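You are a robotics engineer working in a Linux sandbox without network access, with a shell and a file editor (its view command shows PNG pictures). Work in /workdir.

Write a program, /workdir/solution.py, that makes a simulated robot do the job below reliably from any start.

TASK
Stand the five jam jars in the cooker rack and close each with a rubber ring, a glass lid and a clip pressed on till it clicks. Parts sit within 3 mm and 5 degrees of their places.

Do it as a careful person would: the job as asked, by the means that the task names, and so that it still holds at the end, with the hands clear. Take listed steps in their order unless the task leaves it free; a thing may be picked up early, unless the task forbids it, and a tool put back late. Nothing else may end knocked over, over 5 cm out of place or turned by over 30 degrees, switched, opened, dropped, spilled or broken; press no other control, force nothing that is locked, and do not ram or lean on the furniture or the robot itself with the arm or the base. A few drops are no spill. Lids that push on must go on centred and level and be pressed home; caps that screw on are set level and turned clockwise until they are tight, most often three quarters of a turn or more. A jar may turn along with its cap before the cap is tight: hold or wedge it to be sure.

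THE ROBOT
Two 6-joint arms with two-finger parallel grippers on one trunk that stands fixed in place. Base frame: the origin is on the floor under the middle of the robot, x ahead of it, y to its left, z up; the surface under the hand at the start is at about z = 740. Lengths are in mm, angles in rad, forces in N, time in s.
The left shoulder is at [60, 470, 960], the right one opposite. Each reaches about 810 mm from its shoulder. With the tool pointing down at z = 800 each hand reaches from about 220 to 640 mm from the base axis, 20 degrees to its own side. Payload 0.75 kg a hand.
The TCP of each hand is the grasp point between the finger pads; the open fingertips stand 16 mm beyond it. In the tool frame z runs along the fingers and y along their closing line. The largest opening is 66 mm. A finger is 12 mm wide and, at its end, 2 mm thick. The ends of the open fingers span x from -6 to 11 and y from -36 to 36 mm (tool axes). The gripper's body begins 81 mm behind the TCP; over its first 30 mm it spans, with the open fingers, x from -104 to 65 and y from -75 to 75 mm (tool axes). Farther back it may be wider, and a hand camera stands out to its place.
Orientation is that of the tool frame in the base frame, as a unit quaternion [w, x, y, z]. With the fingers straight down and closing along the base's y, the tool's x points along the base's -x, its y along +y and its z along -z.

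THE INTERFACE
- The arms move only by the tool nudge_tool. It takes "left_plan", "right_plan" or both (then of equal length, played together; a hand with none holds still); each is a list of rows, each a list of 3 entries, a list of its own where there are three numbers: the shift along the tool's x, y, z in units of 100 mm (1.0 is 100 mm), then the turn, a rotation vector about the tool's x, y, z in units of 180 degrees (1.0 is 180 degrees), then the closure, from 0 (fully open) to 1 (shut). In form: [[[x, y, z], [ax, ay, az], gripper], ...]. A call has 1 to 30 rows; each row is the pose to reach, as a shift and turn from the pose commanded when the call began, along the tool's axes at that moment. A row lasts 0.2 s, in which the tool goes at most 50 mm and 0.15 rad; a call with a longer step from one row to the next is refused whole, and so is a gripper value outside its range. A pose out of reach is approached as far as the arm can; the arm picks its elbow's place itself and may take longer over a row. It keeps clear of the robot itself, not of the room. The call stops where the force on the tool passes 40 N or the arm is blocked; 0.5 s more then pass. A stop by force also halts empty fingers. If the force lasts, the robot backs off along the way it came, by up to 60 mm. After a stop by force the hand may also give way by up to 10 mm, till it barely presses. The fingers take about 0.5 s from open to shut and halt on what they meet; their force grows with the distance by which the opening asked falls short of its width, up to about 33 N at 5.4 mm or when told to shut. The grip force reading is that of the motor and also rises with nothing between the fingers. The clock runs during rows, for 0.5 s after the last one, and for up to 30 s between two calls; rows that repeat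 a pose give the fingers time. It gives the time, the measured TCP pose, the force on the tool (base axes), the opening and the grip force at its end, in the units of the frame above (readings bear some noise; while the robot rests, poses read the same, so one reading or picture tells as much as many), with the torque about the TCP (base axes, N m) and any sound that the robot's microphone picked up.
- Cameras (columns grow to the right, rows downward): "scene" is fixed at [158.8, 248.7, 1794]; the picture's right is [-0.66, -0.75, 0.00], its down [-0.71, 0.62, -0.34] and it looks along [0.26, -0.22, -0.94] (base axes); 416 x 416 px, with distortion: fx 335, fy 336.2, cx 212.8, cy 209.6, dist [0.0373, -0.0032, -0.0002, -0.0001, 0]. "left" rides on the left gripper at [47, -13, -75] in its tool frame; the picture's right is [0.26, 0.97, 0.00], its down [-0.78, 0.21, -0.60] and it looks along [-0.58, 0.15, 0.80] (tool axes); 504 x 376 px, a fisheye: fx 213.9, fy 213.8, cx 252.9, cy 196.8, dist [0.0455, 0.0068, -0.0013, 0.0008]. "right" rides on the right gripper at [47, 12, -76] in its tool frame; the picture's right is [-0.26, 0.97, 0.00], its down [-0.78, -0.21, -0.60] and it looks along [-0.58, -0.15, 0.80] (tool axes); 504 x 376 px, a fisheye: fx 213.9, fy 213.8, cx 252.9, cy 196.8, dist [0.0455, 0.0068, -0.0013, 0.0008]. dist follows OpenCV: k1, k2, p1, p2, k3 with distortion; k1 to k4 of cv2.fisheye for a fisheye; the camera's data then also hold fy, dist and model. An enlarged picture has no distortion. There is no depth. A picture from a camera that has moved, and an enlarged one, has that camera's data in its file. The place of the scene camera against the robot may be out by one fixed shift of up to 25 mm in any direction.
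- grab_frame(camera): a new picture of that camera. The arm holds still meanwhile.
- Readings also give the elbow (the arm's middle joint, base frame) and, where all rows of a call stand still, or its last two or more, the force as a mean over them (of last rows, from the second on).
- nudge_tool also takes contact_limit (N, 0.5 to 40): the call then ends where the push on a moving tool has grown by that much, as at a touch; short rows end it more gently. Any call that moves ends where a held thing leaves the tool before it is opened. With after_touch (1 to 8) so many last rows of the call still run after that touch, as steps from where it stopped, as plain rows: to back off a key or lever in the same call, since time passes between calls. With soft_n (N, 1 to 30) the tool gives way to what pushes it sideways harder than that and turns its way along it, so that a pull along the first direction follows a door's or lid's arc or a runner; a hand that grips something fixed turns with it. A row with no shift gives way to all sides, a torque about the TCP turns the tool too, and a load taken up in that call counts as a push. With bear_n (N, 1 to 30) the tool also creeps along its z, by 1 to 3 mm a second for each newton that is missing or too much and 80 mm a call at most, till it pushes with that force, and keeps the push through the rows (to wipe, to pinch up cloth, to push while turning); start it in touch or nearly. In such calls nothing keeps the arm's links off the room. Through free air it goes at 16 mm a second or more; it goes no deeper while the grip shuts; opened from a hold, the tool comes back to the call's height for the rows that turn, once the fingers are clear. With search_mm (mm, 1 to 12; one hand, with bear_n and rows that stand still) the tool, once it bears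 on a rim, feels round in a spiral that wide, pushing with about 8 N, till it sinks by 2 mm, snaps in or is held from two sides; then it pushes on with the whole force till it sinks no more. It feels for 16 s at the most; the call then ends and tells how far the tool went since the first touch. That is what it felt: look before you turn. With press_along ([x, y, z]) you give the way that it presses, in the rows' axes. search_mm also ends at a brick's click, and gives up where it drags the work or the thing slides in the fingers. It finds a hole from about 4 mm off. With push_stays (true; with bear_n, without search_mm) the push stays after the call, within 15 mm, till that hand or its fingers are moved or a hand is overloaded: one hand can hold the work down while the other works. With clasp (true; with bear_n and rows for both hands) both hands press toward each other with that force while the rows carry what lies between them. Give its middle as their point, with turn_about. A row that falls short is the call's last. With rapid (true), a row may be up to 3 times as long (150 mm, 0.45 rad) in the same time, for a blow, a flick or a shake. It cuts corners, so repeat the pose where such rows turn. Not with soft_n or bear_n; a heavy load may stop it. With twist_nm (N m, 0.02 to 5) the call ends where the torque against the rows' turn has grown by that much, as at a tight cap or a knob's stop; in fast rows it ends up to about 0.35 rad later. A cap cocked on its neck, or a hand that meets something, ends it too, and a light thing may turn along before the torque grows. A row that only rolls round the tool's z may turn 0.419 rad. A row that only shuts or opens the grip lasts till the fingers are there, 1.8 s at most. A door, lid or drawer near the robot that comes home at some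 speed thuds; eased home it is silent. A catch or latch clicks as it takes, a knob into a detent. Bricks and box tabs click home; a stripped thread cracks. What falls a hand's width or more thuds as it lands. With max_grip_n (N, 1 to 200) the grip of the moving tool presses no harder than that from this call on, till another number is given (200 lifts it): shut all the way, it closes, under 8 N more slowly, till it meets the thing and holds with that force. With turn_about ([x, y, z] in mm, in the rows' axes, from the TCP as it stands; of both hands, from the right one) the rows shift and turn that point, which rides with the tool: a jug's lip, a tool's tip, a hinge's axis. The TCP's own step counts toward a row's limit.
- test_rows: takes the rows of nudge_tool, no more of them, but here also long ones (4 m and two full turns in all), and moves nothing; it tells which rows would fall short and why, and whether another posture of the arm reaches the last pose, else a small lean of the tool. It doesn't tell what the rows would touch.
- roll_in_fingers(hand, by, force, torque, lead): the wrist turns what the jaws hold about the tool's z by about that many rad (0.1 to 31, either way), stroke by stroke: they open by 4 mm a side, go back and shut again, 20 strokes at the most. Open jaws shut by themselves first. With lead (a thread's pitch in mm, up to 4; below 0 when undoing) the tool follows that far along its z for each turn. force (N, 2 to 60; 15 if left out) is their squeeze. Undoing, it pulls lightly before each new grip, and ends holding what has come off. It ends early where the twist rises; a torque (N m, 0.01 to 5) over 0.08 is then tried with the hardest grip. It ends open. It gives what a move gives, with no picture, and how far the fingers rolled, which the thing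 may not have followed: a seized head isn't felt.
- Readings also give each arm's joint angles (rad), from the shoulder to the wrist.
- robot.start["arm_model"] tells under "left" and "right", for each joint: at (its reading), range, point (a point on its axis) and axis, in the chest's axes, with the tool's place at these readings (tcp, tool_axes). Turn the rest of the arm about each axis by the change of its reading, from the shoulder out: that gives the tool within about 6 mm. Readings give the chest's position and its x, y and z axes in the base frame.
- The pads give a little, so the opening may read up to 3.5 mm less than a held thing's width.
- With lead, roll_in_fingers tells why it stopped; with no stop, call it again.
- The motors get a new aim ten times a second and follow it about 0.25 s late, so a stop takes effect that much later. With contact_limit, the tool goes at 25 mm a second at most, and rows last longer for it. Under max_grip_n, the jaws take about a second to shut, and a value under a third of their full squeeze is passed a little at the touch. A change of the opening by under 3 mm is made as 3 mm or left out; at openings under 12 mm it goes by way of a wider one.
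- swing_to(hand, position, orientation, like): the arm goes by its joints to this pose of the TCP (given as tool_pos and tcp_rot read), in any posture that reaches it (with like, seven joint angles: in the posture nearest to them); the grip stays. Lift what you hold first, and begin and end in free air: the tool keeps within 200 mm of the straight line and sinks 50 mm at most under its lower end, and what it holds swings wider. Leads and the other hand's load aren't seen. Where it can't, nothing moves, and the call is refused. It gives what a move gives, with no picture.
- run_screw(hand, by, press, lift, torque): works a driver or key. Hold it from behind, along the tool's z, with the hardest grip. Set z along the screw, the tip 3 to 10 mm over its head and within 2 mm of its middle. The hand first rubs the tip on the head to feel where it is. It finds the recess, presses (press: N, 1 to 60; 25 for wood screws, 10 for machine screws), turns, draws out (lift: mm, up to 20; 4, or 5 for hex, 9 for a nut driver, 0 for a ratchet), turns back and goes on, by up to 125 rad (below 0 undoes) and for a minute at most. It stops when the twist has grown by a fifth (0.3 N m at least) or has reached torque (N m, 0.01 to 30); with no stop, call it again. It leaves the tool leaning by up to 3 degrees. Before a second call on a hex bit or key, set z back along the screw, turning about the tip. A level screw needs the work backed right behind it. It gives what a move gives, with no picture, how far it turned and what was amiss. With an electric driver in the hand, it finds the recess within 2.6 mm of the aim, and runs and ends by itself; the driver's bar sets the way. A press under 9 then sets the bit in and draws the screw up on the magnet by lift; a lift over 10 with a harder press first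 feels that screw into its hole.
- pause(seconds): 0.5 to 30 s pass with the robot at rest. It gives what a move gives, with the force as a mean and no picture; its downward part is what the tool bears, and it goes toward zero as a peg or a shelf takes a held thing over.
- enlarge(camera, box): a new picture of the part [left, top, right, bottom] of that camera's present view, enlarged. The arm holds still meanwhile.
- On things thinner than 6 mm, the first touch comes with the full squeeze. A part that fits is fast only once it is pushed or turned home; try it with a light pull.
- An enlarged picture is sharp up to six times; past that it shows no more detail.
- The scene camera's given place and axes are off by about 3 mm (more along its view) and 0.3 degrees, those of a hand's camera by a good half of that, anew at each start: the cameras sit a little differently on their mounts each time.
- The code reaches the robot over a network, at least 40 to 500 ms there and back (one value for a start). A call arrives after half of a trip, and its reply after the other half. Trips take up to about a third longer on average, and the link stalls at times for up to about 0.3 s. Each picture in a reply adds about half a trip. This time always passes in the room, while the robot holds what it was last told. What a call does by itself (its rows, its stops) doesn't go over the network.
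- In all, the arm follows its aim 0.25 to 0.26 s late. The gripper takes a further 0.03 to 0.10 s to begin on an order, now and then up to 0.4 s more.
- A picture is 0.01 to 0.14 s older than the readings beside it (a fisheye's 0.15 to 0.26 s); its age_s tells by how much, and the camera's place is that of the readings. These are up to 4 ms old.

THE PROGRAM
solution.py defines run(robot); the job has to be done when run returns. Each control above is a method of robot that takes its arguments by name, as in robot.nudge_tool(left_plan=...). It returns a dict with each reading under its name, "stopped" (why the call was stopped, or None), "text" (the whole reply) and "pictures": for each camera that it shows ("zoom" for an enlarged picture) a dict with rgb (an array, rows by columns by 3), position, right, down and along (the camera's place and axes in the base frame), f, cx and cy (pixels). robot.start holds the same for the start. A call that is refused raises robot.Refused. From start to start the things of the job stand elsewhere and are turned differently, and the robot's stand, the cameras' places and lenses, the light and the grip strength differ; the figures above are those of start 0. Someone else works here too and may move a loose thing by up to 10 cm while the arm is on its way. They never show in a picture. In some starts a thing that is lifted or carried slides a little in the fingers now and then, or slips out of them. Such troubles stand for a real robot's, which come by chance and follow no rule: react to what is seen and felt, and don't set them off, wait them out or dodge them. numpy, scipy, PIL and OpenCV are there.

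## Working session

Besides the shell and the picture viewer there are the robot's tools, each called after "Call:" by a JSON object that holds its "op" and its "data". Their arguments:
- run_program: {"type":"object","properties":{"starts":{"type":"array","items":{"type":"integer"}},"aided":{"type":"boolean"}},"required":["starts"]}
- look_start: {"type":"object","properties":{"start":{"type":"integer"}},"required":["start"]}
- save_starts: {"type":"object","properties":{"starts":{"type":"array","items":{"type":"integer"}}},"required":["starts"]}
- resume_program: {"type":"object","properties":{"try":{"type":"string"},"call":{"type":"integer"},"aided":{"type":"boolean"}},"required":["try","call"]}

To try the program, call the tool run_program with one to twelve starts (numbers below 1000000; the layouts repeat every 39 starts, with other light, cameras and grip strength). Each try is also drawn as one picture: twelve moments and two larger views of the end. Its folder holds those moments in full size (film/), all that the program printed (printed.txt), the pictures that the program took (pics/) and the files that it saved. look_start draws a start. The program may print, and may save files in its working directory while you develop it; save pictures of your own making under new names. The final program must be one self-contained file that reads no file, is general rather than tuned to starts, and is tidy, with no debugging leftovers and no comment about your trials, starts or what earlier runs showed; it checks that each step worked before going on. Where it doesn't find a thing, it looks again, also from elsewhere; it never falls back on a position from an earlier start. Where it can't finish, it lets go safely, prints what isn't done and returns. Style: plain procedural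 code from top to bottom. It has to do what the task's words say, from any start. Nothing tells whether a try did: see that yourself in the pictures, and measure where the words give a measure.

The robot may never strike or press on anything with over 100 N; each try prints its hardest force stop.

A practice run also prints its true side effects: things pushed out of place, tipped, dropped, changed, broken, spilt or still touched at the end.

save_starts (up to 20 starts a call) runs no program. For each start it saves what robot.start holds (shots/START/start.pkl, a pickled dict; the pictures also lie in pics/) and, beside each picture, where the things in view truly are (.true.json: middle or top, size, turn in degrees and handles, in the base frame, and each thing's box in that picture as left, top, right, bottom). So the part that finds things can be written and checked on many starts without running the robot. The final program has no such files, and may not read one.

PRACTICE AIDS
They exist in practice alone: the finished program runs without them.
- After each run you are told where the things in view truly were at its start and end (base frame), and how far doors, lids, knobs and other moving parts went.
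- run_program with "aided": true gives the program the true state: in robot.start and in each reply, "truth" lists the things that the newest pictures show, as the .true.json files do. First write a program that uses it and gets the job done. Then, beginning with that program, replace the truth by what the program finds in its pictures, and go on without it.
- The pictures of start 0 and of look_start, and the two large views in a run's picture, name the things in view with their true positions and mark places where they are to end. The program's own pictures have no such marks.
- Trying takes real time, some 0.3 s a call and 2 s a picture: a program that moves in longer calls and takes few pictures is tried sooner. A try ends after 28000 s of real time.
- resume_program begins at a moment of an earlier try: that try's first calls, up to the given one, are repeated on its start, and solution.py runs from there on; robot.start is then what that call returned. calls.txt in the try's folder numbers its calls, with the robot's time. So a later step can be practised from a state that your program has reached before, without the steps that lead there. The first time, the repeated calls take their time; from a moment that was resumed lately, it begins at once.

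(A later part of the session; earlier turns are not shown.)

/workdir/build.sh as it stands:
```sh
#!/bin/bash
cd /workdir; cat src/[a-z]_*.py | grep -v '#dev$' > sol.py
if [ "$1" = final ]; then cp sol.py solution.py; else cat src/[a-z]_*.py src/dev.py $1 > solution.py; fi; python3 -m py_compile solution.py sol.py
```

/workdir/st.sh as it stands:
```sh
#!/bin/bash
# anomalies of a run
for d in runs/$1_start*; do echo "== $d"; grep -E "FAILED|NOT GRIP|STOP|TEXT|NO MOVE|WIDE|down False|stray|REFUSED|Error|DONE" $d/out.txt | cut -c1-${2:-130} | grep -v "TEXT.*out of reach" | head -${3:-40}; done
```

```bash
cd /workdir && cat src/e_plan.py
```

```text
# ---------------------------------------------------------------- choosing a hand, a hold and a way

YAWS = np.radians(np.arange(0, 360, 15))
SUMS = (np.arange(24)[:, None] + np.arange(24)) % 24
LEANS = ((8, 0.3), (20, 0.0), (32, 0.2), (43, 0.6), (53, 1.5))
FINGERTIP = np.array([[-1.35, 0, 16], [9, 0, 16]])
HOVER = 45.0
RELAY_COST = 3.0
ASTRIDE = np.array([7.0, 0, 0]), rot_y(-np.pi / 2)
TAB_HOLD = 26.4
ONE_TURN = np.where(YAWS == 0, 0, np.inf)


def tips_at(point, axes):
    """The tool pose with these axes whose fingertips stand on both sides of a point and reach down to its height."""
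    place = point - axes @ [3.85 - 4.1 * np.clip(axes[2, 0] / 0.48, -1, 1), 0, 16]
    return place + (point[2] - placed((place, axes), FINGERTIP)[:, 2].min()) * UP, axes


def new_hold(pose, gap, widths, cost, pinch=None):
    """A tool pose in a part's frame, the opening before and on the part, the cost by turn about the part, and any point pinched."""
    return dict(pose=pose, gap=gap, widths=widths, cost=cost + 0 * YAWS, pinch=pinch)


def by_the_tab(azimuth, lean, depth, cost):
    """A hold on the edges of a ring's tab, at its root, where it is widest; the inner corners reach this far below it."""
    axes = aim(azimuth, np.radians(lean))
    corner, higher = finger_points(0)[[0, 4] if azimuth else [2, 6]] @ axes.T
    overhang = max(0, (corner[0] - higher[0]) / (higher[2] - corner[2])) * (depth + 2)
    return new_hold((np.array([TAB_HOLD + overhang, 0, -depth]) - corner, axes), 32, (8, 15.5), cost + ONE_TURN)


def pinches(point, wall, widths, cost):
    """Holds on a wall that runs this way through a point; they serve to move a part, not to fit it."""
    return [new_hold(tips_at(point, aim(azimuth, np.radians(lean))), 17, widths, cost + extra, point)
            for azimuth in (wall, wall + np.pi) for lean, extra in LEANS + ((48, 1.0), (60, 2.0), (67, 2.5))]


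def holds_of(kind):
    """Glass is taken across from any side. A ring stays round only when held by its tab. A clip is fitted by its legs."""
    if kind == "ring":
        holds = [by_the_tab(np.pi, lean, min(2.7, 8 - 10.35 * np.sin(np.radians(lean))), cost) for lean, cost in LEANS]
        holds += [by_the_tab(np.pi, lean, 2, 2.0) for lean in (0, -12)]
        holds += [by_the_tab(0.0, lean, 2, 2.0 + cost) for lean, cost in LEANS]
        return holds + pinches(np.array([24.6, 0, -2]), np.pi / 2, (0.5, 10), np.where(np.cos(YAWS) < 0.8, 2.0, np.inf))
    if kind == "clip":
        axes = aim(0.0, np.radians(-40))
        holds = [new_hold((np.array([-6.0, 0, 6]) - axes @ FINGERTIP.mean(0), axes), 66, (58, 64), ONE_TURN)]
        for a, b in ((CLIP_LINE[k], CLIP_LINE[k + 1]) for k in (2, 4, 5, 6, 8)):
            holds += pinches(at_height((a + b) / 2, 7), heading(b - a), (0.5, 4), 0.3 + ONE_TURN)
        return holds
    return [new_hold(tips_at((48 if kind == "jar" else 2) * UP, aim(0.0, np.radians(lean))), 66, (52, 58), cost) for lean, cost in LEANS]


HOLDS = {kind: holds_of(kind) for kind in KINDS}


def tool_for(frames, hold):
    """The tool's pose on a part in this frame, or in each of many; on a part that leans, a pinch stays upright and goes deeper."""
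    if hold["pinch"] is not None:
        axes, deeper = rot_z(heading(frames[1][..., 0])), np.minimum(10 * apart(frames[1][..., 2], 0 * UP), 3)
        frames = frames[0] + (frames[1] - axes) @ hold["pinch"] - deeper[..., None] * UP, axes
    return composed(frames, hold["pose"])


def reach_cost(hand, poses):
    """How awkward it is for the arm to come down to each pose; infinite where it cannot."""
    q = joints_to_reach(hand, poses, rounds=2)
    margin = joint_margin(hand, q)
    for higher in (raised(poses, HOVER), overhead(hand, poses)) if margin.max() > 0 else ():
        there = joints_to_reach(hand, higher, q, rounds=2)
        margin = np.where((joint_margin(hand, there) > 0) & (abs(there - q)[[3, 5]].max(0) < 0.9), margin, -1)
    return np.where(margin > 0, 4.4 * np.exp(-margin / 0.08) + 0.3 * q[3] ** 2 + 0.03 * q[5] ** 2, np.inf)


def strain(holds, frames, cylinders):
    """Costs by hand, hold and frame of having the tool at a part that lies in each of these frames; grazing something is a last resort."""
    poses = [tool_for(frames, hold) for hold in holds]
    room = np.array([clearance(pose, hand_points(hold["gap"]), cylinders) - 2 for pose, hold in zip(poses, holds)])
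    poses = tuple(np.concatenate(part) for part in zip(*poses))
    reach = np.array([reach_cost(hand, poses).reshape(room.shape) for hand in SIDE])
    if any(hold["gap"] < 66 for hold in holds):
        reach += 2.0 * (clearance(raised(poses, HOVER), finger_points(66), cylinders).reshape(room.shape) < 3)
    return reach + np.select([room > 0, room > -5], [4 * np.exp(-abs(room) / 5), 14 - 3 * room], np.inf)


def hover_over(pose):
    """The lowest of a few heights over a pose at which the fingers can be wide open."""
    heights = HOVER + np.arange(0, 80, 15)
    room = clearance((pose[0] + np.outer(heights, UP), pose[1]), finger_points(66), obstacles())
    return heights[np.argmax(np.r_[room[:-1], np.inf] > 3)]


def turned_round(pose, turns=YAWS):
    axes = pose[1] @ rot_z(turns)
    return pose[0] + 0 * axes[..., 0], axes


def seat_of(kind, stack):
    """The frames, by yaw, that a part may have on a stack."""
    return composed(turned_round((at_height(stack["place"], SEAT[kind]), np.eye(3))), ASTRIDE if kind == "clip" else LEVEL)


def tab_cost(angle):
    """The cost of a clip whose legs stand square to this angle from a ring's tab."""
    gap = np.degrees(np.arcsin(abs(np.cos(angle))))
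    return np.where(gap < 32, np.inf, 0.5 * (gap < 48))


def seat_costs(kind, stack, holds):
    """Costs by hand, hold, the hold's turn about the part, and yaw of putting a part on a stack."""
    cylinders, fitting = obstacles(stack["place"]), [hold for hold in holds if hold["pinch"] is None]
    costs = np.full((2, len(holds), 24, 24), np.inf)
    costs[:, :len(fitting)] = strain(fitting, seat_of(kind, stack), cylinders)[..., SUMS]
    if kind == "clip":
        costs += tab_cost(YAWS - stack["tab"])
    if kind == "ring":
        for_clip = strain(HOLDS["clip"][:1], seat_of("clip", stack), cylinders)[:, 0, SUMS] + tab_cost(YAWS)[:, None]
        for_clip = np.minimum(for_clip.min(1), 8).sum(0)
        costs += for_clip - for_clip.min()
    return costs


def pick_costs(part, cylinders):
    """Costs by hand, hold and turn of taking a part."""
    holds = HOLDS[part["kind"]]
    return strain(holds, turned_round(part["pose"]), cylinders) + [hold["cost"] for hold in holds]


def free_spots():
    """Places on the bare table near the robot, well clear of everything."""
    spots, cylinders = CELLS[::4, ::4][MAP["room"][::4, ::4] > 44], np.vstack([obstacles(), (*RACK["centre"][:2], PLATE_RADIUS, PLATE)])
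    spots = spots[((apart(spots[:, None], cylinders) - cylinders[:, 2]).min(1) > 46) & (spots[:, 0] < 520) & (abs(spots[:, 1]) < 420)]
    chosen = []
    for place in sorted(spots, key=lambda place: abs(place[1]) + 0.5 * abs(place[0] - 330)):
        if all(apart(place, other) > 25 + 2 * len(chosen) for other in chosen):
            chosen.append(place)
    return chosen


def cheapest(parts, picks, ends, tries=0):
    """The cheapest move of one of the parts to one of the ends, each given as (costs, frames, stack); varied after many tries."""
    totals = np.array(picks)[:, None] + np.array([costs.min(-1) for costs, _, _ in ends])
    totals += np.random.default_rng(tries).uniform(0, max(0, tries - 3), (len(parts), 1) + totals.shape[2:4] + (1,))
    p, e, h, f, o = np.unravel_index(totals.argmin(), totals.shape)
    (costs, frames, stack), kind = ends[e], parts[p]["kind"]
    y = costs[h, f, o].argmin()
    return dict(cost=totals.min(), part=parts[p], kind=kind, hand=list(SIDE)[h], hold=HOLDS[kind][f], turn=YAWS[o],
                stack=stack, end=(frames[0][y], frames[1][y]))


def plan_move(parts, stack, directly=True):
    """The next move that brings one of the parts to a stack: directly, or to a place from where that goes well.

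    Such a place is a free spot on the table or, for a ring, another open jar.
    """
    kind = parts[0]["kind"]
    holds = HOLDS[kind]
    picks = [pick_costs(part, obstacles(middle_of(part))) for part in parts]
    seat = seat_costs(kind, stack, holds)
    ends = [(seat if directly else seat + np.inf, seat_of(kind, stack), stack)]
    onward = (seat.min(-1) + [hold["cost"] for hold in holds])[..., None]
    if max(onward.min(), np.min(picks)) < np.inf and cheapest(parts, picks, ends)["cost"] > RELAY_COST + np.min(picks) + onward.min():
        frames = [turned_round((place, np.eye(3))) for place in free_spots()]
        relays = [(strain(holds, at, obstacles())[..., SUMS], at, None) for at in frames]
        for jar in STACKS if kind == "ring" else ():
            if jar["done"] == 1 and jar is not stack and not parts_at(jar):
                relays.append((seat_costs(kind, jar, holds), seat_of(kind, jar), jar))
        for costs, frames, jar in relays:
            worth = np.minimum((costs + onward).min((0, 1, 2)), onward.min() + 12)
            ends.append((costs + worth + RELAY_COST, frames, jar))
    move = cheapest(parts, picks, ends, stack["tries"])
    return move if move["cost"] < np.inf else None


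def plan_flip(part):
    """The move that rights a lid lying on its back: it is swung well past its edge and let go close over a free spot."""
    hold = new_hold(tips_at(2 * UP, aim(0.0, np.radians(-40))), 66, (52, 58), 0.0)
    frames = [(place + 42 * UP, rot_z(YAWS) @ rot_y(np.radians(-115))) for place in free_spots()]
    picks = strain([hold], turned_round(part["pose"]), obstacles(middle_of(part)))[:, 0]
    ends = np.array([strain([hold], at, obstacles())[:, 0] for at in frames]).reshape(-1, 2, 24)
    totals = picks[:, :, None] + ends[:, :, None]
    if not np.isfinite(totals).any():
        return None
    e, h, o, y = np.unravel_index(totals.argmin(), totals.shape)
    return dict(cost=totals.min(), part=part, kind="lid", hand=list(SIDE)[h], hold=hold, turn=YAWS[o], stack=None,
                end=turned_round((frames[e][0], frames[e][1][y]), -YAWS[o]))


def in_the_racks_lee(part):
    """Whether a part will be much harder to take once the rack is full."""
    empty, full = (np.array(rack_cylinders([count] * len(STACKS))) for count in (0, len(KINDS)))
    return pick_costs(part, full).min() > pick_costs(part, empty).min() + RELAY_COST
```

```bash
cd /workdir && cat src/f_job.py src/dev.py exp/full.py exp/e8.py; cat mock.py
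```

```text
# ---------------------------------------------------------------- taking and putting

UNDER = {"jar": "socket", "ring": "jar", "lid": "ring", "clip": "lid"}
ENTRY = {"jar": 19, "ring": 20, "lid": 8, "clip": 29}
STIFFNESS = np.array([330, 330, 330, 100, 140, 40])
PADS = FINGERTIP.mean(0) - 4 * UP, np.eye(3)
SLIDES = [np.array([x, 0, z, 0, pitch, 0]) for x in (0, -4, 4) for z in (0, 5) for pitch in (0, -0.25, 0.25)]
TAB_TAPER = 0.4
TAB_GAP = 12.6 + TAB_TAPER * (27.1 - TAB_HOLD)


def lowest_tip(pose):
    return placed(pose, FINGERTIP)[:, 2].min()


def angle_between(a, b):
    return np.linalg.norm(turn_vector(a[1] @ b[1].T))


def sight(robot, hand, kind, near):
    """The pose of a part from close by, or None if it is not about where it should be."""
    view = look(robot, hand, np.vstack([circle(near[0], 52), circle(near[0] + HEIGHT[kind] * UP, 52)]), 2)
    return locate(view, kind, near)


def in_hand(view, move, held):
    """A held part's pose in the tool frame as the picture shows it, or None; it may have slid or swung between the pads.

    The fingers hide most of a ring, but their opening tells where on its tapered tab they are; it levels itself on the jar.
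    """
    kind, hand = move["kind"], move["hand"]
    if kind == "ring":
        held = composed(held, (np.array([(ARM[hand]["gap"] - move["grip"]) / TAB_TAPER, 0, 0]), np.eye(3)))
        move["grip"] = ARM[hand]["gap"]
    tool, between, fits = tool_of(view, hand), composed(inverted(PADS), held), []
    points, along = solid_outline(kind, placed(inverted(composed(tool, held)), view["place"]))
    outline, pads = (placed(between, points), along @ between[1].T), composed(tool, PADS)
    for slide in SLIDES[:1] if kind == "ring" else SLIDES:
        spread = [2, 1.5, 0.5, 0.02, 0.02, 0.04] if kind == "ring" else [2.5, 2, 2.5, 0.02, 0.12 if fits else 0.03, 0.04]
        pose, quality = fit_outline(view, outline, moved(pads, slide), spread)
        fits.append((quality - 0.008 * np.linalg.norm(pose[0] - pads[0]) - 0.1 * angle_between(pose, pads) - 0.04 * bool(fits), pose))
    score, pose = max(fits, key=lambda fit: fit[0])
    note(view, "held" if pose is fits[0][1] else "HELD WIDE", kind, composed(pose, between), score, composed(tool, held))  #dev
    if score < 0.3:
        return held if kind == "ring" else None
    return composed(inverted(tool), composed(pose, between))


def is_gripping(move):
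    low, high = move["hold"]["widths"]
    return low < ARM[move["hand"]]["gap"] < high


def rise(robot, hand, height):
    return true_pose(hand)[0][2] > OVERHEAD - 30 or follow(robot, hand, [raised(true_pose(hand), height)], 8)


def let_go(robot, move):
    """Open the fingers, lift them clear and open them all the way."""
    hand = move["hand"]
    set_gap(robot, hand, move["hold"]["gap"])
    ARM[hand]["load"] = np.zeros((0, 3))
    rise(robot, hand, hover_over(true_pose(hand)))
    if move["hold"]["gap"] < 66:
        set_gap(robot, hand, 66)


def take(robot, move):
    """Shut the fingers on a part; gives its pose in the tool frame, or None with the hand open and clear."""
    hand, kind, part, hold = move["hand"], move["kind"], move["part"], move["hold"]
    planned = tool_for(turned_round(part["pose"], move["turn"]), hold)
    if not (make_way_for(robot, hand) and travel(robot, hand, raised(planned, hover_over(planned)), joints_to_reach(hand, planned))):
        return None
    pose = sight(robot, hand, kind, part["pose"])
    if pose is None:
        forget(part)
        return None
    part.update(pose=pose, quality=2.0, seated=False)
    goal = tool_for(turned_round(pose, move["turn"]), hold)
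    if apart(goal[0], planned[0]) > 10 or angle_between(goal, planned) > 0.25:
        return None
    if hold["gap"] < 66:
        set_gap(robot, hand, hold["gap"])
    entry = np.clip(pose[0][2] + min(HEIGHT[kind], FLANGE) + 3 - lowest_tip(goal), 7, 22)
    if lower(robot, hand, goal, entry, FINGERTIP.mean(0)):
        if apart(true_pose(hand)[0], goal[0]) > 2.5:
            follow(robot, hand, [goal], 4, touching=True)
        set_gap(robot, hand, 0)
        move["grip"] = TAB_GAP - TAB_TAPER * (placed(true_pose(hand), PADS[0]) - placed(goal, PADS[0])) @ pose[1][:, 0]
        forget(part)
        say("grip", kind, ARM[hand]["gap"], "miss", true_pose(hand)[0] - goal[0], "F", ARM[hand]["force"], move["grip"])  #dev
        if is_gripping(move):
            return composed(inverted(true_pose(hand)), pose)
    say("NOT GRIPPED", true_pose(hand)[0] - goal[0], "F", ARM[hand]["force"])  #dev
    let_go(robot, move)
    return None


def has_snapped():
    return any("snap" in sound or "click" in sound for sound in HEARD)


def press(robot, hand, point):
    """Push straight down through a point of the tool, harder and harder till something snaps; then ease off."""
    arm = ARM[hand]
    heights = composed(tool_at(hand, arm["q"][:, None] + 1e-4 * np.eye(6, 7), arm["faults"]), (point, np.eye(3)))[0][:, 2]
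    torques = (heights[6] - heights[:6]) / 0.1
    start = joints_for(hand, arm["sent"], arm["q"])
    p0 = true_pose(hand)  #dev
    for force in range(6, 48, 4):
        if has_snapped() or send(robot, hand, [tool_at(hand, start + force * torques / STIFFNESS)] * 3)["stopped"]:
            break
        if has_snapped() or force > 40: say("press", force, "F", arm["force"], "moved", placed(true_pose(hand), point) - placed(p0, point), np.degrees(angle_between(p0, true_pose(hand))), HEARD)  #dev
    rest = tool_at(hand, arm["q"] + lag_for(hand, arm["q"], 0))
    send(robot, hand, [blend(arm["sent"], rest, part) for part in (0.35, 0.7, 1, 1)])
    return has_snapped()


def come_over(robot, move, goal, height):
    """Carry the held part to this height over a pose of the tool; False if it is no longer in the fingers as it was taken."""
    hand = move["hand"]
    return is_gripping(move) and travel(robot, hand, raised(goal, height), joints_to_reach(hand, goal)) and is_gripping(move)


def fit_on(robot, move, held):
    """Bring a held part down on its stack, and press a clip home; gives the part's pose there, or None."""
    hand, kind, stack, end = move["hand"], move["kind"], move["stack"], move["end"]
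    below = at_height(stack["place"], SEAT[UNDER[kind]]), np.eye(3)
    for _ in range(3):
        if not come_over(robot, move, composed(end, inverted(held)), ENTRY[kind] + 27):
            return None
        points = placed(composed(true_pose(hand), held), outline_of(kind)[0])
        view = look(robot, hand, np.vstack([points, placed(below, outline_of(UNDER[kind])[0])]), 20)
        held, before = in_hand(view, move, held), held
        seen, quality = fit_outline(view, outline_of(UNDER[kind]), below, [4, 4, 1.5 * (kind in ("lid", "clip")), 0, 0, 0])
        note(view, "under", UNDER[kind], seen, quality, below)  #dev
        if held is None or quality < 0.3:
            return None
        if angle_between(held, before) > 0.1:
            costs = seat_costs(kind, stack, [dict(move["hold"], pose=inverted(held))])[list(SIDE).index(hand), 0, 0]
            if costs.min() == np.inf:
                return None
            end = tuple(part[costs.argmin()] for part in seat_of(kind, stack))
            continue
        there = end[0] + seen[0] - below[0], end[1]
        goal = raised(composed(there, inverted(held)), 1.5 if kind == "ring" else -1.0)
        point = placed(held, [-15, 0, 7] if kind == "clip" else 0 * UP)
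        HEARD.clear()
        down = lower(robot, hand, goal, ENTRY[kind], point)
        say("down", down, "miss", placed(true_pose(hand), point) - placed(goal, point), "F", ARM[hand]["force"], ARM[hand]["gap"])  #dev
        if down and (kind != "clip" or press(robot, hand, point)):
            return there
        move["part"]["misfits"] += 1
        rise(robot, hand, 32)
    return None


def set_down(robot, move, goal):
    """Lower a held part to where it can rest; one that has slid down or hangs in a pinch gets there earlier."""
    hand = move["hand"]
    if not travel(robot, hand, raised(goal, HOVER), joints_to_reach(hand, goal)):
        return False
    lower(robot, hand, goal, 12, FINGERTIP.mean(0))
    return ARM[hand]["gap"] > 0.4 and (move["hold"]["pinch"] is not None or true_pose(hand)[0][2] < goal[0][2] + 20)


def clip_in_place(robot, hand, end):
    """Whether a picture shows a clip astride the lid as planned."""
    view = look(robot, hand, placed(end, outline_of("clip")[0]), 35)
    pose, quality = fit_part(view, "clip", end, [3, 3, 3, 0.1, 0.1, 0.1])
    note(view, "left", "clip", pose, quality, end)  #dev
    return quality > 0.65 and np.linalg.norm(pose[0] - end[0]) < 6


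def is_seated(kind, pose, end):
    return abs(pose[0][2] - end[0][2]) < 2.5 and apart(pose[0], end[0]) < (6 if kind == "jar" else 3.5) and pose[1][2, 2] > np.cos(0.07)


def carry_out(robot, move):
    """Make one move and look at the result; False if it did not work. A part that will not go on is put back."""
    hand, kind, stack = move["hand"], move["kind"], move["stack"]
    TAG[0] = kind  #dev
    say("MOVE", kind, hand, round(np.degrees(np.arcsin(-move["hold"]["pose"][1][2, 0]))), move["hold"]["gap"], move["cost"], move["part"]["pose"][0], "->", move["end"][0], "seat" if stack else "relay")  #dev
    held = take(robot, move)
    if held is None:
        return False
    taken_at, end = true_pose(hand), None
    ARM[hand]["load"] = placed(held, circle(0 * UP, 34, 8))
    rise(robot, hand, 32)
    if stack:
        end = fit_on(robot, move, held)
    elif is_gripping(move) and set_down(robot, move, tool_for(turned_round(move["end"], move["turn"]), move["hold"])):
        end = move["end"]
    worked = end is not None
    if not worked: say("PUT FAILED", ARM[hand]["gap"])  #dev
    if not worked and ARM[hand]["gap"] > 0.4 and set_down(robot, move, taken_at):
        end = move["part"]["pose"]
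    let_go(robot, move)
    if end is None:
        return False
    snapped = worked and kind == "clip" and stack is not None
    if snapped:
        pose = end if clip_in_place(robot, hand, end) else None
    else:
        pose = sight(robot, hand, kind, end) if end[1][2, 2] > 0 else None
    if pose is not None:
        seated = snapped or (worked and kind != "clip" and is_seated(kind, pose, end))
        remember(kind, pose, 2.0, seated, move["part"]["misfits"] + (worked and not seated))
    return worked and pose is not None


# ---------------------------------------------------------------- the job

MOST_TRIES = 9


def get_bearings(robot):
    """Find the rack and learn on it how both arms and their fingers differ from their readings."""
    park(robot, "right")
    park(robot, "left")
    first = find_rack(robot)
    if first is None:
        return False
    for hand in sorted(SIDE, key=lambda hand: hand != first):
        calibrated = calibrate(robot, hand)
        park(robot, hand)
        say("calibrated", hand, len(ARM[hand]["located"]))  #dev
        if not calibrated:
            return False
        measure_fingers(robot, hand)
    find_handles(ARM["left"]["views"] + ARM["right"]["views"])
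    STACKS[:] = [dict(place=place, done=0, tab=0.0, tries=0) for place in on_rack(SOCKETS)]
    return True


def search(robot, kinds, near):
    """Go over the table from new vantages, the nearest first, for as long as a part of these kinds is missing."""
    for shift, swivel in ((80, 0.5), (0, 0.0), (-60, -0.5)):
        survey(robot, sorted(patches(shift), key=lambda centre: apart(centre, near) // 200), swivel, kinds)


def look_again(robot, kind, places, stack=None):
    """After a move has failed: see whether the rack has shifted, what stands on it, and where a lost part lies."""
    TAG[0] = "again"  #dev
    places = [at_height(place, TABLE) for place in places]
    survey(robot, places[:1] + [place for place in places if apart(place, places[0]) > 100], 0.0, [kind])
    view = look_over(robot, RACK["centre"])
    if view is not None:
        follow_rack(view)
        if kind == "ring" and missing(kind) > 0:
            note_stray_ring(robot, view, RACK["centre"])
        if stack and kind != "clip" and missing(kind) > 0 and not parts_at(stack):
            seat = at_height(stack["place"], SEAT[kind]), np.eye(3)
            pose = locate(view, kind, seat)
            if pose is not None:
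                remember(kind, pose, 1.0, is_seated(kind, pose, seat))
    search(robot, [kind], places[-1])


def attempt(robot, move):
    if not carry_out(robot, move):
        look_again(robot, move["kind"], [move["part"]["pose"][0], true_pose(move["hand"])[0]], move["stack"])


def work_on(robot, stack):
    """Take one step toward the next part of a stack."""
    kind = KINDS[stack["done"]]
    here = [part for part in parts_at(stack) if part["kind"] == kind]
    for part in here:
        if part["seated"]:
            forget(part)
            stack.update(done=stack["done"] + 1, tries=0, place=at_height(part["pose"][0], PLATE) if kind != "clip" else stack["place"])
            if kind == "ring":
                stack["tab"] = heading(part["pose"][1][:, 0])
            return
    stack["tries"] += 1
    parts = here or [part for part in PARTS if part["kind"] == kind]
    upturned = [part for part in parts if kind == "lid" and part["misfits"] >= 3]
    move = plan_flip(upturned[0]) if upturned else plan_move(parts, stack) if parts else None
    if move is not None:
        return attempt(robot, move)
    say("NO MOVE", kind, [part["pose"][0] for part in parts])  #dev
    stack["tries"] += MOST_TRIES // 2 if parts else MOST_TRIES
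    for part in parts:
        forget(part)
    if parts:
        look_again(robot, kind, [part["pose"][0] for part in parts], stack)


def precedence(stack):
    """All jars, then all rings, lids and clips; each time first the stack that the others would be in the way of."""
    return stack["done"], (1, -1, -1, 0)[stack["done"]] * stack["place"][1] - stack["place"][0]


def fill_rack(robot):
    """Clear the rack's surroundings, then build the stacks; one that was given up gets a second round at the end."""
    for part in PARTS[:]:
        move = plan_move([part], STACKS[0], directly=False) if in_the_racks_lee(part) else None
        if move is not None:
            attempt(robot, move)
    for _ in range(2):
        while unfinished := [stack for stack in STACKS if stack["done"] < len(KINDS) and stack["tries"] < MOST_TRIES]:
            if len({stack["done"] for stack in STACKS}) == 1 and not any(stack["tries"] for stack in STACKS): keep()  #dev
            work_on(robot, min(unfinished, key=precedence))
        for stack in STACKS:
            stack["tries"] = 0


def run(robot):
    set_up_arms(robot)
    if get_bearings(robot):
        TAG[0] = "survey"  #dev
        survey(robot, patches())
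        map_large_things()
        drop_false_parts()
        say("missing", [missing(kind) for kind in KINDS], RACK)  #dev
        search(robot, KINDS, RACK["centre"])
        keep()  #dev
        fill_rack(robot)
    else:
        print("Not done: the cooker rack could not be found and measured, so nothing was moved.")
    for hand in SIDE:
        park(robot, hand)
    for stack in STACKS:
        if stack["done"] < len(KINDS):
            print("Not done: the place near x %.0f, y %.0f lacks its %s." % (*stack["place"][:2], ", ".join(KINDS[stack["done"]:])))


# ---- development only
import pickle, sys, time, traceback
np.set_printoptions(precision=1, suppress=True, linewidth=220)
LOG=[]; OUT=open('out.txt','w'); NCALL=[0]; CAP=[1200]
def say(*a):
    print(f'[{NCALL[0]}]',*[round(float(x),2) if isinstance(x,(float,np.floating)) else x for x in a],file=OUT); OUT.flush()
class Spy:
    def __init__(s,r): s.r=r; s.start=r.start; s.Refused=r.Refused; s.truth=r.start.get('truth')
    def __getattr__(s,n):
        f=getattr(s.r,n)
        def g(**kw):
            if NCALL[0]>CAP[0]: raise RuntimeError('cap')
            rep=f(**kw); NCALL[0]+=1
            if 'left_tool_pos' in rep and n!='enlarge': LOG.append(dict(n=n,call=NCALL[0],hands=[h for h in SIDE if h+'_plan' in kw or kw.get('hand')==h],rep={k:v for k,v in rep.items() if k not in ('pictures','truth','text')}))
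            if 'truth' in rep: s.truth=rep['truth']
            if rep.get('stopped'): say('STOP',rep['stopped'][:200])
            for l in rep['text'].split('\n'):
                if any(w in l for w in ('sound','click','thud','heard','short','reach','slid')) and l!='heard: snap': say('TEXT',l[:200])
            return rep
        return g
_send=send
def send(robot,hand,poses,closures=None,**o):
    n=len(LOG); r=_send(robot,hand,poses,closures,**o); LOG[-1]['cmd']=[joints_for(hand,p,ARM[hand]['q']) for p in poses]; LOG[-1]['hand']=hand; LOG[-1]['q']=ARM[hand]['q']; LOG[-1]['tag']=TAG[0]; return r
def keep(name='state'):
    A={h:dict(a,views=[]) for h,a in ARM.items()}
    pickle.dump((A,RACK,PARTS,STACKS,MAP,NCALL[0]),open(f'{name}_{NCALL[0]}.pkl','wb')); say('kept',name)
def restore(robot,path):
    a,r,p,st,m,n=pickle.load(open(path,'rb')); ARM.update(a); RACK.update(r); NCALL[0]=n; PARTS[:]=p; STACKS[:]=st; MAP.update(m); MAP["stands"]=m.get("stands") or [q["pose"][0] for q in p if q["pose"][0][2]>750 and q["pose"][0][2]<770]; [(q.setdefault('misfits',0),q.setdefault('seated',False)) for q in PARTS]
VIEWS=[]
_look=look
def look(robot,hand,points,margin=8):
    v=_look(robot,hand,points,margin); v['call']=NCALL[0]; v['tag']=TAG[0]; v['mount']=ARM[hand]['mount']; v['gap']=ARM[hand]['gap']; v['rack']=dict(RACK); v['tool']=tool_of(v,hand); VIEWS.append(v); return v
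TAG=['']
def truth(robot,name): return [t for t in robot.start['truth'] if t['name']==name]
job=run
def run(robot):
    robot=Spy(robot); t0=time.time()
    try: main(robot)
    except Exception: say(traceback.format_exc()); print('EXC')
    keep('end'); say('real',time.time()-t0,'cpu',time.process_time())
    say('DONE',[s['done'] for s in STACKS]); [v.update(fingers=v['fingers'].astype(np.uint8)) for v in VIEWS]; pickle.dump(VIEWS,open('views.pkl','wb')); pickle.dump(LOG,open('log.pkl','wb'))
def note(view,what,kind,pose,quality,expected):
    view.setdefault('fits',[]).append((kind,pose)); view.setdefault('notes',[]).append((what,kind,pose,quality,expected)); say(' ',what,kind,round(quality,2),pose[0]-expected[0],'deg',np.degrees(turn_vector(pose[1]@expected[1].T)))
def resume(robot,run):
    import glob
    f=sorted(glob.glob(f'/workdir/runs/{run}/state_*.pkl'),key=lambda f:int(f.split('_')[-1][:-4]))
    for p in f:
        a=pickle.load(open(p,'rb'))[0]
        if all(np.linalg.norm(a[h]['read'][0]-robot.start[h+'_tool_pos'])<4 for h in SIDE): restore(robot,p); return say('resumed',p)
    raise RuntimeError('no state')
main=job
def main(robot):
    resume(robot,'0[12][89]_start*'); drop_false_parts(); STACKS.sort(key=lambda s:-s['place'][0]); [s.setdefault('tab',0.) for s in STACKS]
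    for p in PARTS:
        if p['kind']=='ring' and p['pose'][1][0,0]==1: p['pose']=(p['pose'][0],rot_z(np.pi))
    fill_rack(robot); park(robot,'left'); park(robot,'right')
# kinematic mock: perfect arms, vision replaced by expected poses with optional failures; only to catch crashes in the job's logic
import sys,pickle,glob,random
import sol
from sol import *
from t14 import state
state('runs/'+sys.argv[1]); rng=np.random.default_rng(int(sys.argv[2])); FAIL=float(sys.argv[3])
for st in STACKS: st.update(tab=0.,tries=0)
for p in PARTS:
    if p['kind']=='ring' and p['pose'][1][0,0]==1: p['pose']=(p['pose'][0],rot_z(np.pi))
V=pickle.load(open('runs/'+sys.argv[1]+'/views.pkl','rb'))
N=[0]; CUR={}
def setpose(hand,pose):
    a=ARM[hand]; q=joints_for(hand,pose,a['q']); q=q-lag_for(hand,q,0); a.update(q=q,read=tool_at(hand,q),sent=pose); N[0]+=1
def send(robot,hand,poses,closures=None):
    for p in poses: ARM[hand]['q']=joints_for(hand,p,ARM[hand]['q'])
    setpose(hand,poses[-1])
    if closures:
        ARM[hand]['closure']=closures[-1]; ARM[hand]['gap']=max(66*(1-closures[-1]),np.mean(CUR['move']['hold']['widths']) if closures[-1]==1 and rng.random()>FAIL else 0)
    if rng.random()<.3: HEARD.append('heard: snap')
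    return dict(stopped=None,text='')
def swing(robot,hand,q):
    a=ARM[hand]; a.update(q=q,read=tool_at(hand,q),sent=tool_at(hand,q+lag_for(hand,q,0)),parked=False); N[0]+=2; return True
def follow(robot,hand,goals,step=35,touching=False):
    q=joints_to_reach(hand,goals[-1],ARM[hand]['q']); ARM[hand].update(q=q,read=tool_at(hand,q),sent=tool_at(hand,q+lag_for(hand,q,0))); N[0]+=1; return True
def look(robot,hand,points,margin=8):
    v=dict(V[-1]); v['fingers']=np.zeros(v['rgb'].shape[:2],np.float32); N[0]+=1
    return dict(seen_from(v,hand,true_pose(hand)),hand=hand,q=ARM[hand]['q'])
_fit=fit_outline
def fit_outline(view,outline,pose,spread,thin=False):
    if rng.random()<.02: _fit(view,outline,pose,spread,thin)
    return moved(pose,rng.normal(0,.15,6)*np.array(spread)),(0.9 if rng.random()>FAIL else .2)
_co=carry_out
def carry_out(robot,move):
    CUR['move']=move; r=_co(robot,move); print(N[0],move['kind'],move['hand'],bool(move['stack']),r,flush=True); return r
LOST=[]
_forget=forget
def forget(part): LOST.append(part); _forget(part)
def note_parts(view,centre):
    for k in KINDS:
        if missing(k)>0 and rng.random()<.3: PARTS.append([p for p in LOST if p['kind']==k and p['pose'][0][2]<770][-1])
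sol.has_colour=lambda *a:True
sol.spot=lambda *a:[]
for n in 'send swing follow look fit_outline carry_out forget note_parts'.split(): setattr(sol,n,globals()[n])
fill_rack(None); print([s['done'] for s in STACKS],N)
```

```bash
cd /workdir && ./build.sh exp/full.py
```

```text
(no output)
```

Call:
{"op": "run_program", "data": {"starts": [12]}}

```text
start 12: the program ran to its end; ended at 1295 s after 868 calls; force stops 0; side effects: none; picture: runs/028_start12/film.png
truly, at the start (base frame, mm): cooker rack middle [541.0, 15.0, 761.0], turned -91.0 degrees; jam jar middle [764.0, 299.0, 773.0], turned -91.0 degrees; rubber ring middle [648.0, -197.0, 761.0], turned -66.0 degrees; glass lid middle [370.0, -82.0, 745.0], turned -116.0 degrees; jam jar middle [674.0, 291.0, 773.0], turned 18.0 degrees; rubber ring middle [654.0, -279.0, 761.0], turned -121.0 degrees; glass lid middle [475.0, -245.0, 745.0], turned -95.0 degrees; jam jar middle [366.0, 97.0, 773.0], turned 150.0 degrees; rubber ring middle [659.0, -367.0, 761.0], turned -81.0 degrees; glass lid middle [467.0, -331.0, 745.0], turned 4.0 degrees; jam jar middle [565.0, 344.0, 773.0], turned -41.0 degrees; rubber ring middle [573.0, -246.0, 761.0], turned -46.0 degrees; glass lid middle [385.0, -197.0, 745.0], turned -4.0 degrees; jam jar middle [425.0, 390.0, 773.0], turned -155.0 degrees; rubber ring middle [577.0, -328.0, 761.0], turned -101.0 degrees; glass lid middle [368.0, -306.0, 745.0], turned -23.0 degrees
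truly, at the end (base frame, mm): cooker rack middle [541.0, 15.0, 761.0], turned -91.0 degrees; jam jar middle [482.0, 62.0, 781.0], turned -76.0 degrees; glass lid middle [567.0, 85.0, 816.0], turned -56.0 degrees; jam jar middle [481.0, -29.0, 781.0], turned 6.0 degrees; rubber ring middle [615.0, 10.0, 809.0], turned -62.0 degrees; glass lid middle [566.0, -56.0, 816.0], turned -4.0 degrees; jam jar middle [565.0, -56.0, 781.0], turned 134.0 degrees; glass lid middle [482.0, -29.0, 816.0], turned -100.0 degrees; jam jar middle [568.0, 85.0, 781.0], turned -40.0 degrees; rubber ring middle [479.0, 60.0, 809.0], turned -63.0 degrees; glass lid middle [482.0, 62.0, 816.0], turned -93.0 degrees; jam jar middle [618.0, 12.0, 781.0], turned -80.0 degrees; rubber ring middle [563.0, 84.0, 809.0], turned -74.0 degrees; glass lid middle [618.0, 11.0, 816.0], turned -23.0 degrees; jar clip middle [565.0, -56.0, 815.0], turned 165.0 degrees; jar clip middle [482.0, 62.0, 815.0], turned 89.0 degrees
```

View /workdir/runs/028_start12/film.png

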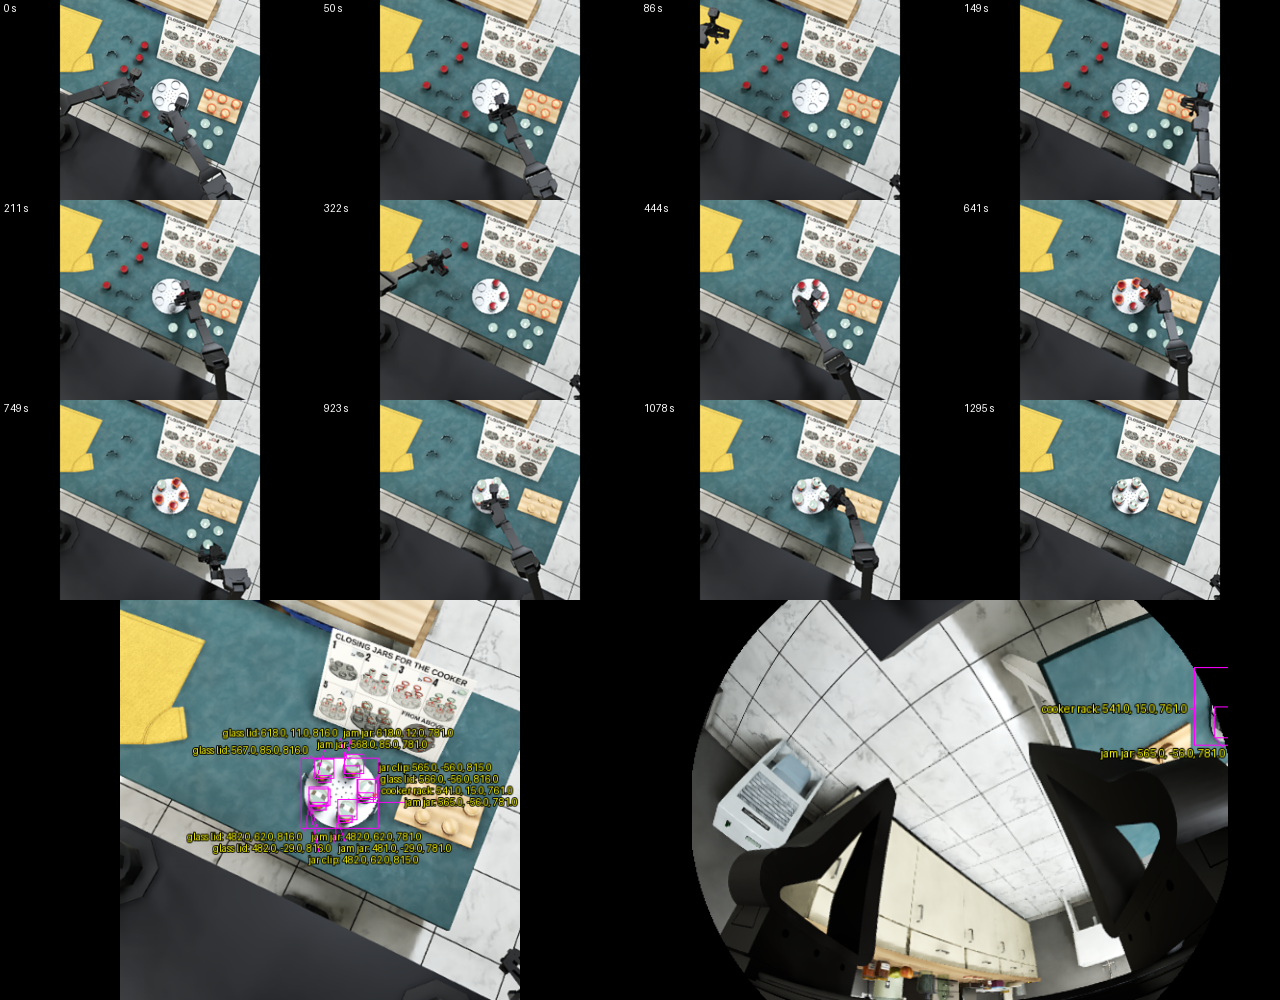

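```bash
cd /workdir && ./st.sh 028; grep -E "grip ring|left clip|sight ring|cover|held ring" runs/028_start12/out.txt | cut -c1-150; tail -3 runs/028_start12/out.txt
```

```text
== runs/028_start12
[258] NOT GRIPPED [ 2.6 -0.6  6.8] F [-7.7  1.5  2.7]
[408] down False miss [1.3 0.6 8. ] F [0.3 1.  2.3] 11.9
[868] DONE [4, 4, 4, 4, 4]
[298]   sight ring 1.04 [ 0.8  0.3 -0.6] deg [0. 0. 0.]
[298]    cover 0.89 tilt 0.0
[306] grip ring 11.9 miss [ 0.5 -0.1  0.5] F [-1.6 -0.7  1.3] 13.09
[312]   held ring 0.91 [-0.2  0.4  0.7] deg [-0.7 -0.8  0.7]
[321]   sight ring 1.03 [-1.  -0.9  0.3] deg [0. 0. 0.]
[321]    cover 0.98 tilt 0.0
[328]   sight ring 1.02 [ 0.4  0.2 -0.5] deg [0. 0. 0.]
[328]    cover 0.95 tilt 0.0
[335] grip ring 11.5 miss [ 0.2 -0.9  1. ] F [-2.5  3.3  2. ] 12.99
[341]   held ring 0.94 [ 0.4 -0.1  0.2] deg [ 0.2  0.1 -0.4]
[351]   sight ring 1.02 [-1.5 -0.3  0.5] deg [0. 0. 0.]
[351]    cover 0.98 tilt 0.0
[358]   sight ring 1.05 [ 0.4  0.7 -0.2] deg [0. 0. 0.]
[358]    cover 0.85 tilt 0.0
[367] grip ring 12.2 miss [-0.3  0.1 -1.3] F [-4.9 -3.   2. ] 12.76
[373]   held ring 0.89 [-1.   0.2 -0.5] deg [ 0.1 -0.6  0. ]
[385]   sight ring 1.05 [ 0.2 -0.1  0.3] deg [0. 0. 0.]
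[385]    cover 0.94 tilt 0.0
[390]   sight ring 1.04 [ 1.  -0.1 -0.6] deg [0. 0. 0.]
[390]    cover 0.86 tilt 0.0
[396] grip ring 11.9 miss [-1.1  0.1 -2.3] F [-3.4 -1.1  2.2] 12.57
[402]   held ring 0.89 [-0.9 -0.7 -0.2] deg [ 0.3 -0.7 -0.4]
[414]   held ring 0.94 [-0.1  0.1  0. ] deg [ 0.  -0.1  0. ]
[424]   sight ring 1.04 [ 0.1 -0.1  0.7] deg [0. 0. 0.]
[424]    cover 0.95 tilt 0.0
[429]   sight ring 1.02 [ 0.8  0.1 -0.7] deg [0. 0. 0.]
[429]    cover 0.93 tilt 0.0
[435] grip ring 12.6 miss [-0.4 -0.   0.1] F [-1.1 -0.3  2.2] 12.72
[441]   held ring 0.91 [ 0.1 -0.4  0. ] deg [ 0.2 -0.3 -0.2]
[452]   sight ring 1.02 [0.3 1.3 0. ] deg [0. 0. 0.]
[452]    cover 0.95 tilt 0.0
[457]   sight ring 1.04 [ 1.4 -0.4 -0.2] deg [0. 0. 0.]
[457]    cover 0.89 tilt 0.0
[463] grip ring 12.6 miss [ 0.1 -0.5  0. ] F [-2.7 -1.7  2.6] 12.84
[469]   held ring 0.73 [ 0.4 -0.9  0.1] deg [ 0.2 -0.2 -0.6]
[478]   sight ring 1.04 [1.1 1.6 0. ] deg [0. 0. 0.]
[478]    cover 0.98 tilt 0.0
[666]   left clip 0.84 [-0.6  1.2  0.6] deg [-0.1 -0.8 -0.3]
[732]   left clip 0.92 [-1.1 -0.9  0.7] deg [ 0.6 -0.4  0.6]
[768]   left clip 0.89 [ 1.4 -0.1  0.7] deg [ 0.2 -0.8  0.6]
[805]   left clip 0.87 [-1.1 -0.6  0.7] deg [ 0.2 -0.7 -0.3]
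[865]   left clip 0.88 [ 0.8 -0.5  1. ] deg [ 0.3 -1.   0.3]
[868] kept end
[868] real 1302.21 cpu 104.37
[868] DONE [4, 4, 4, 4, 4]
```

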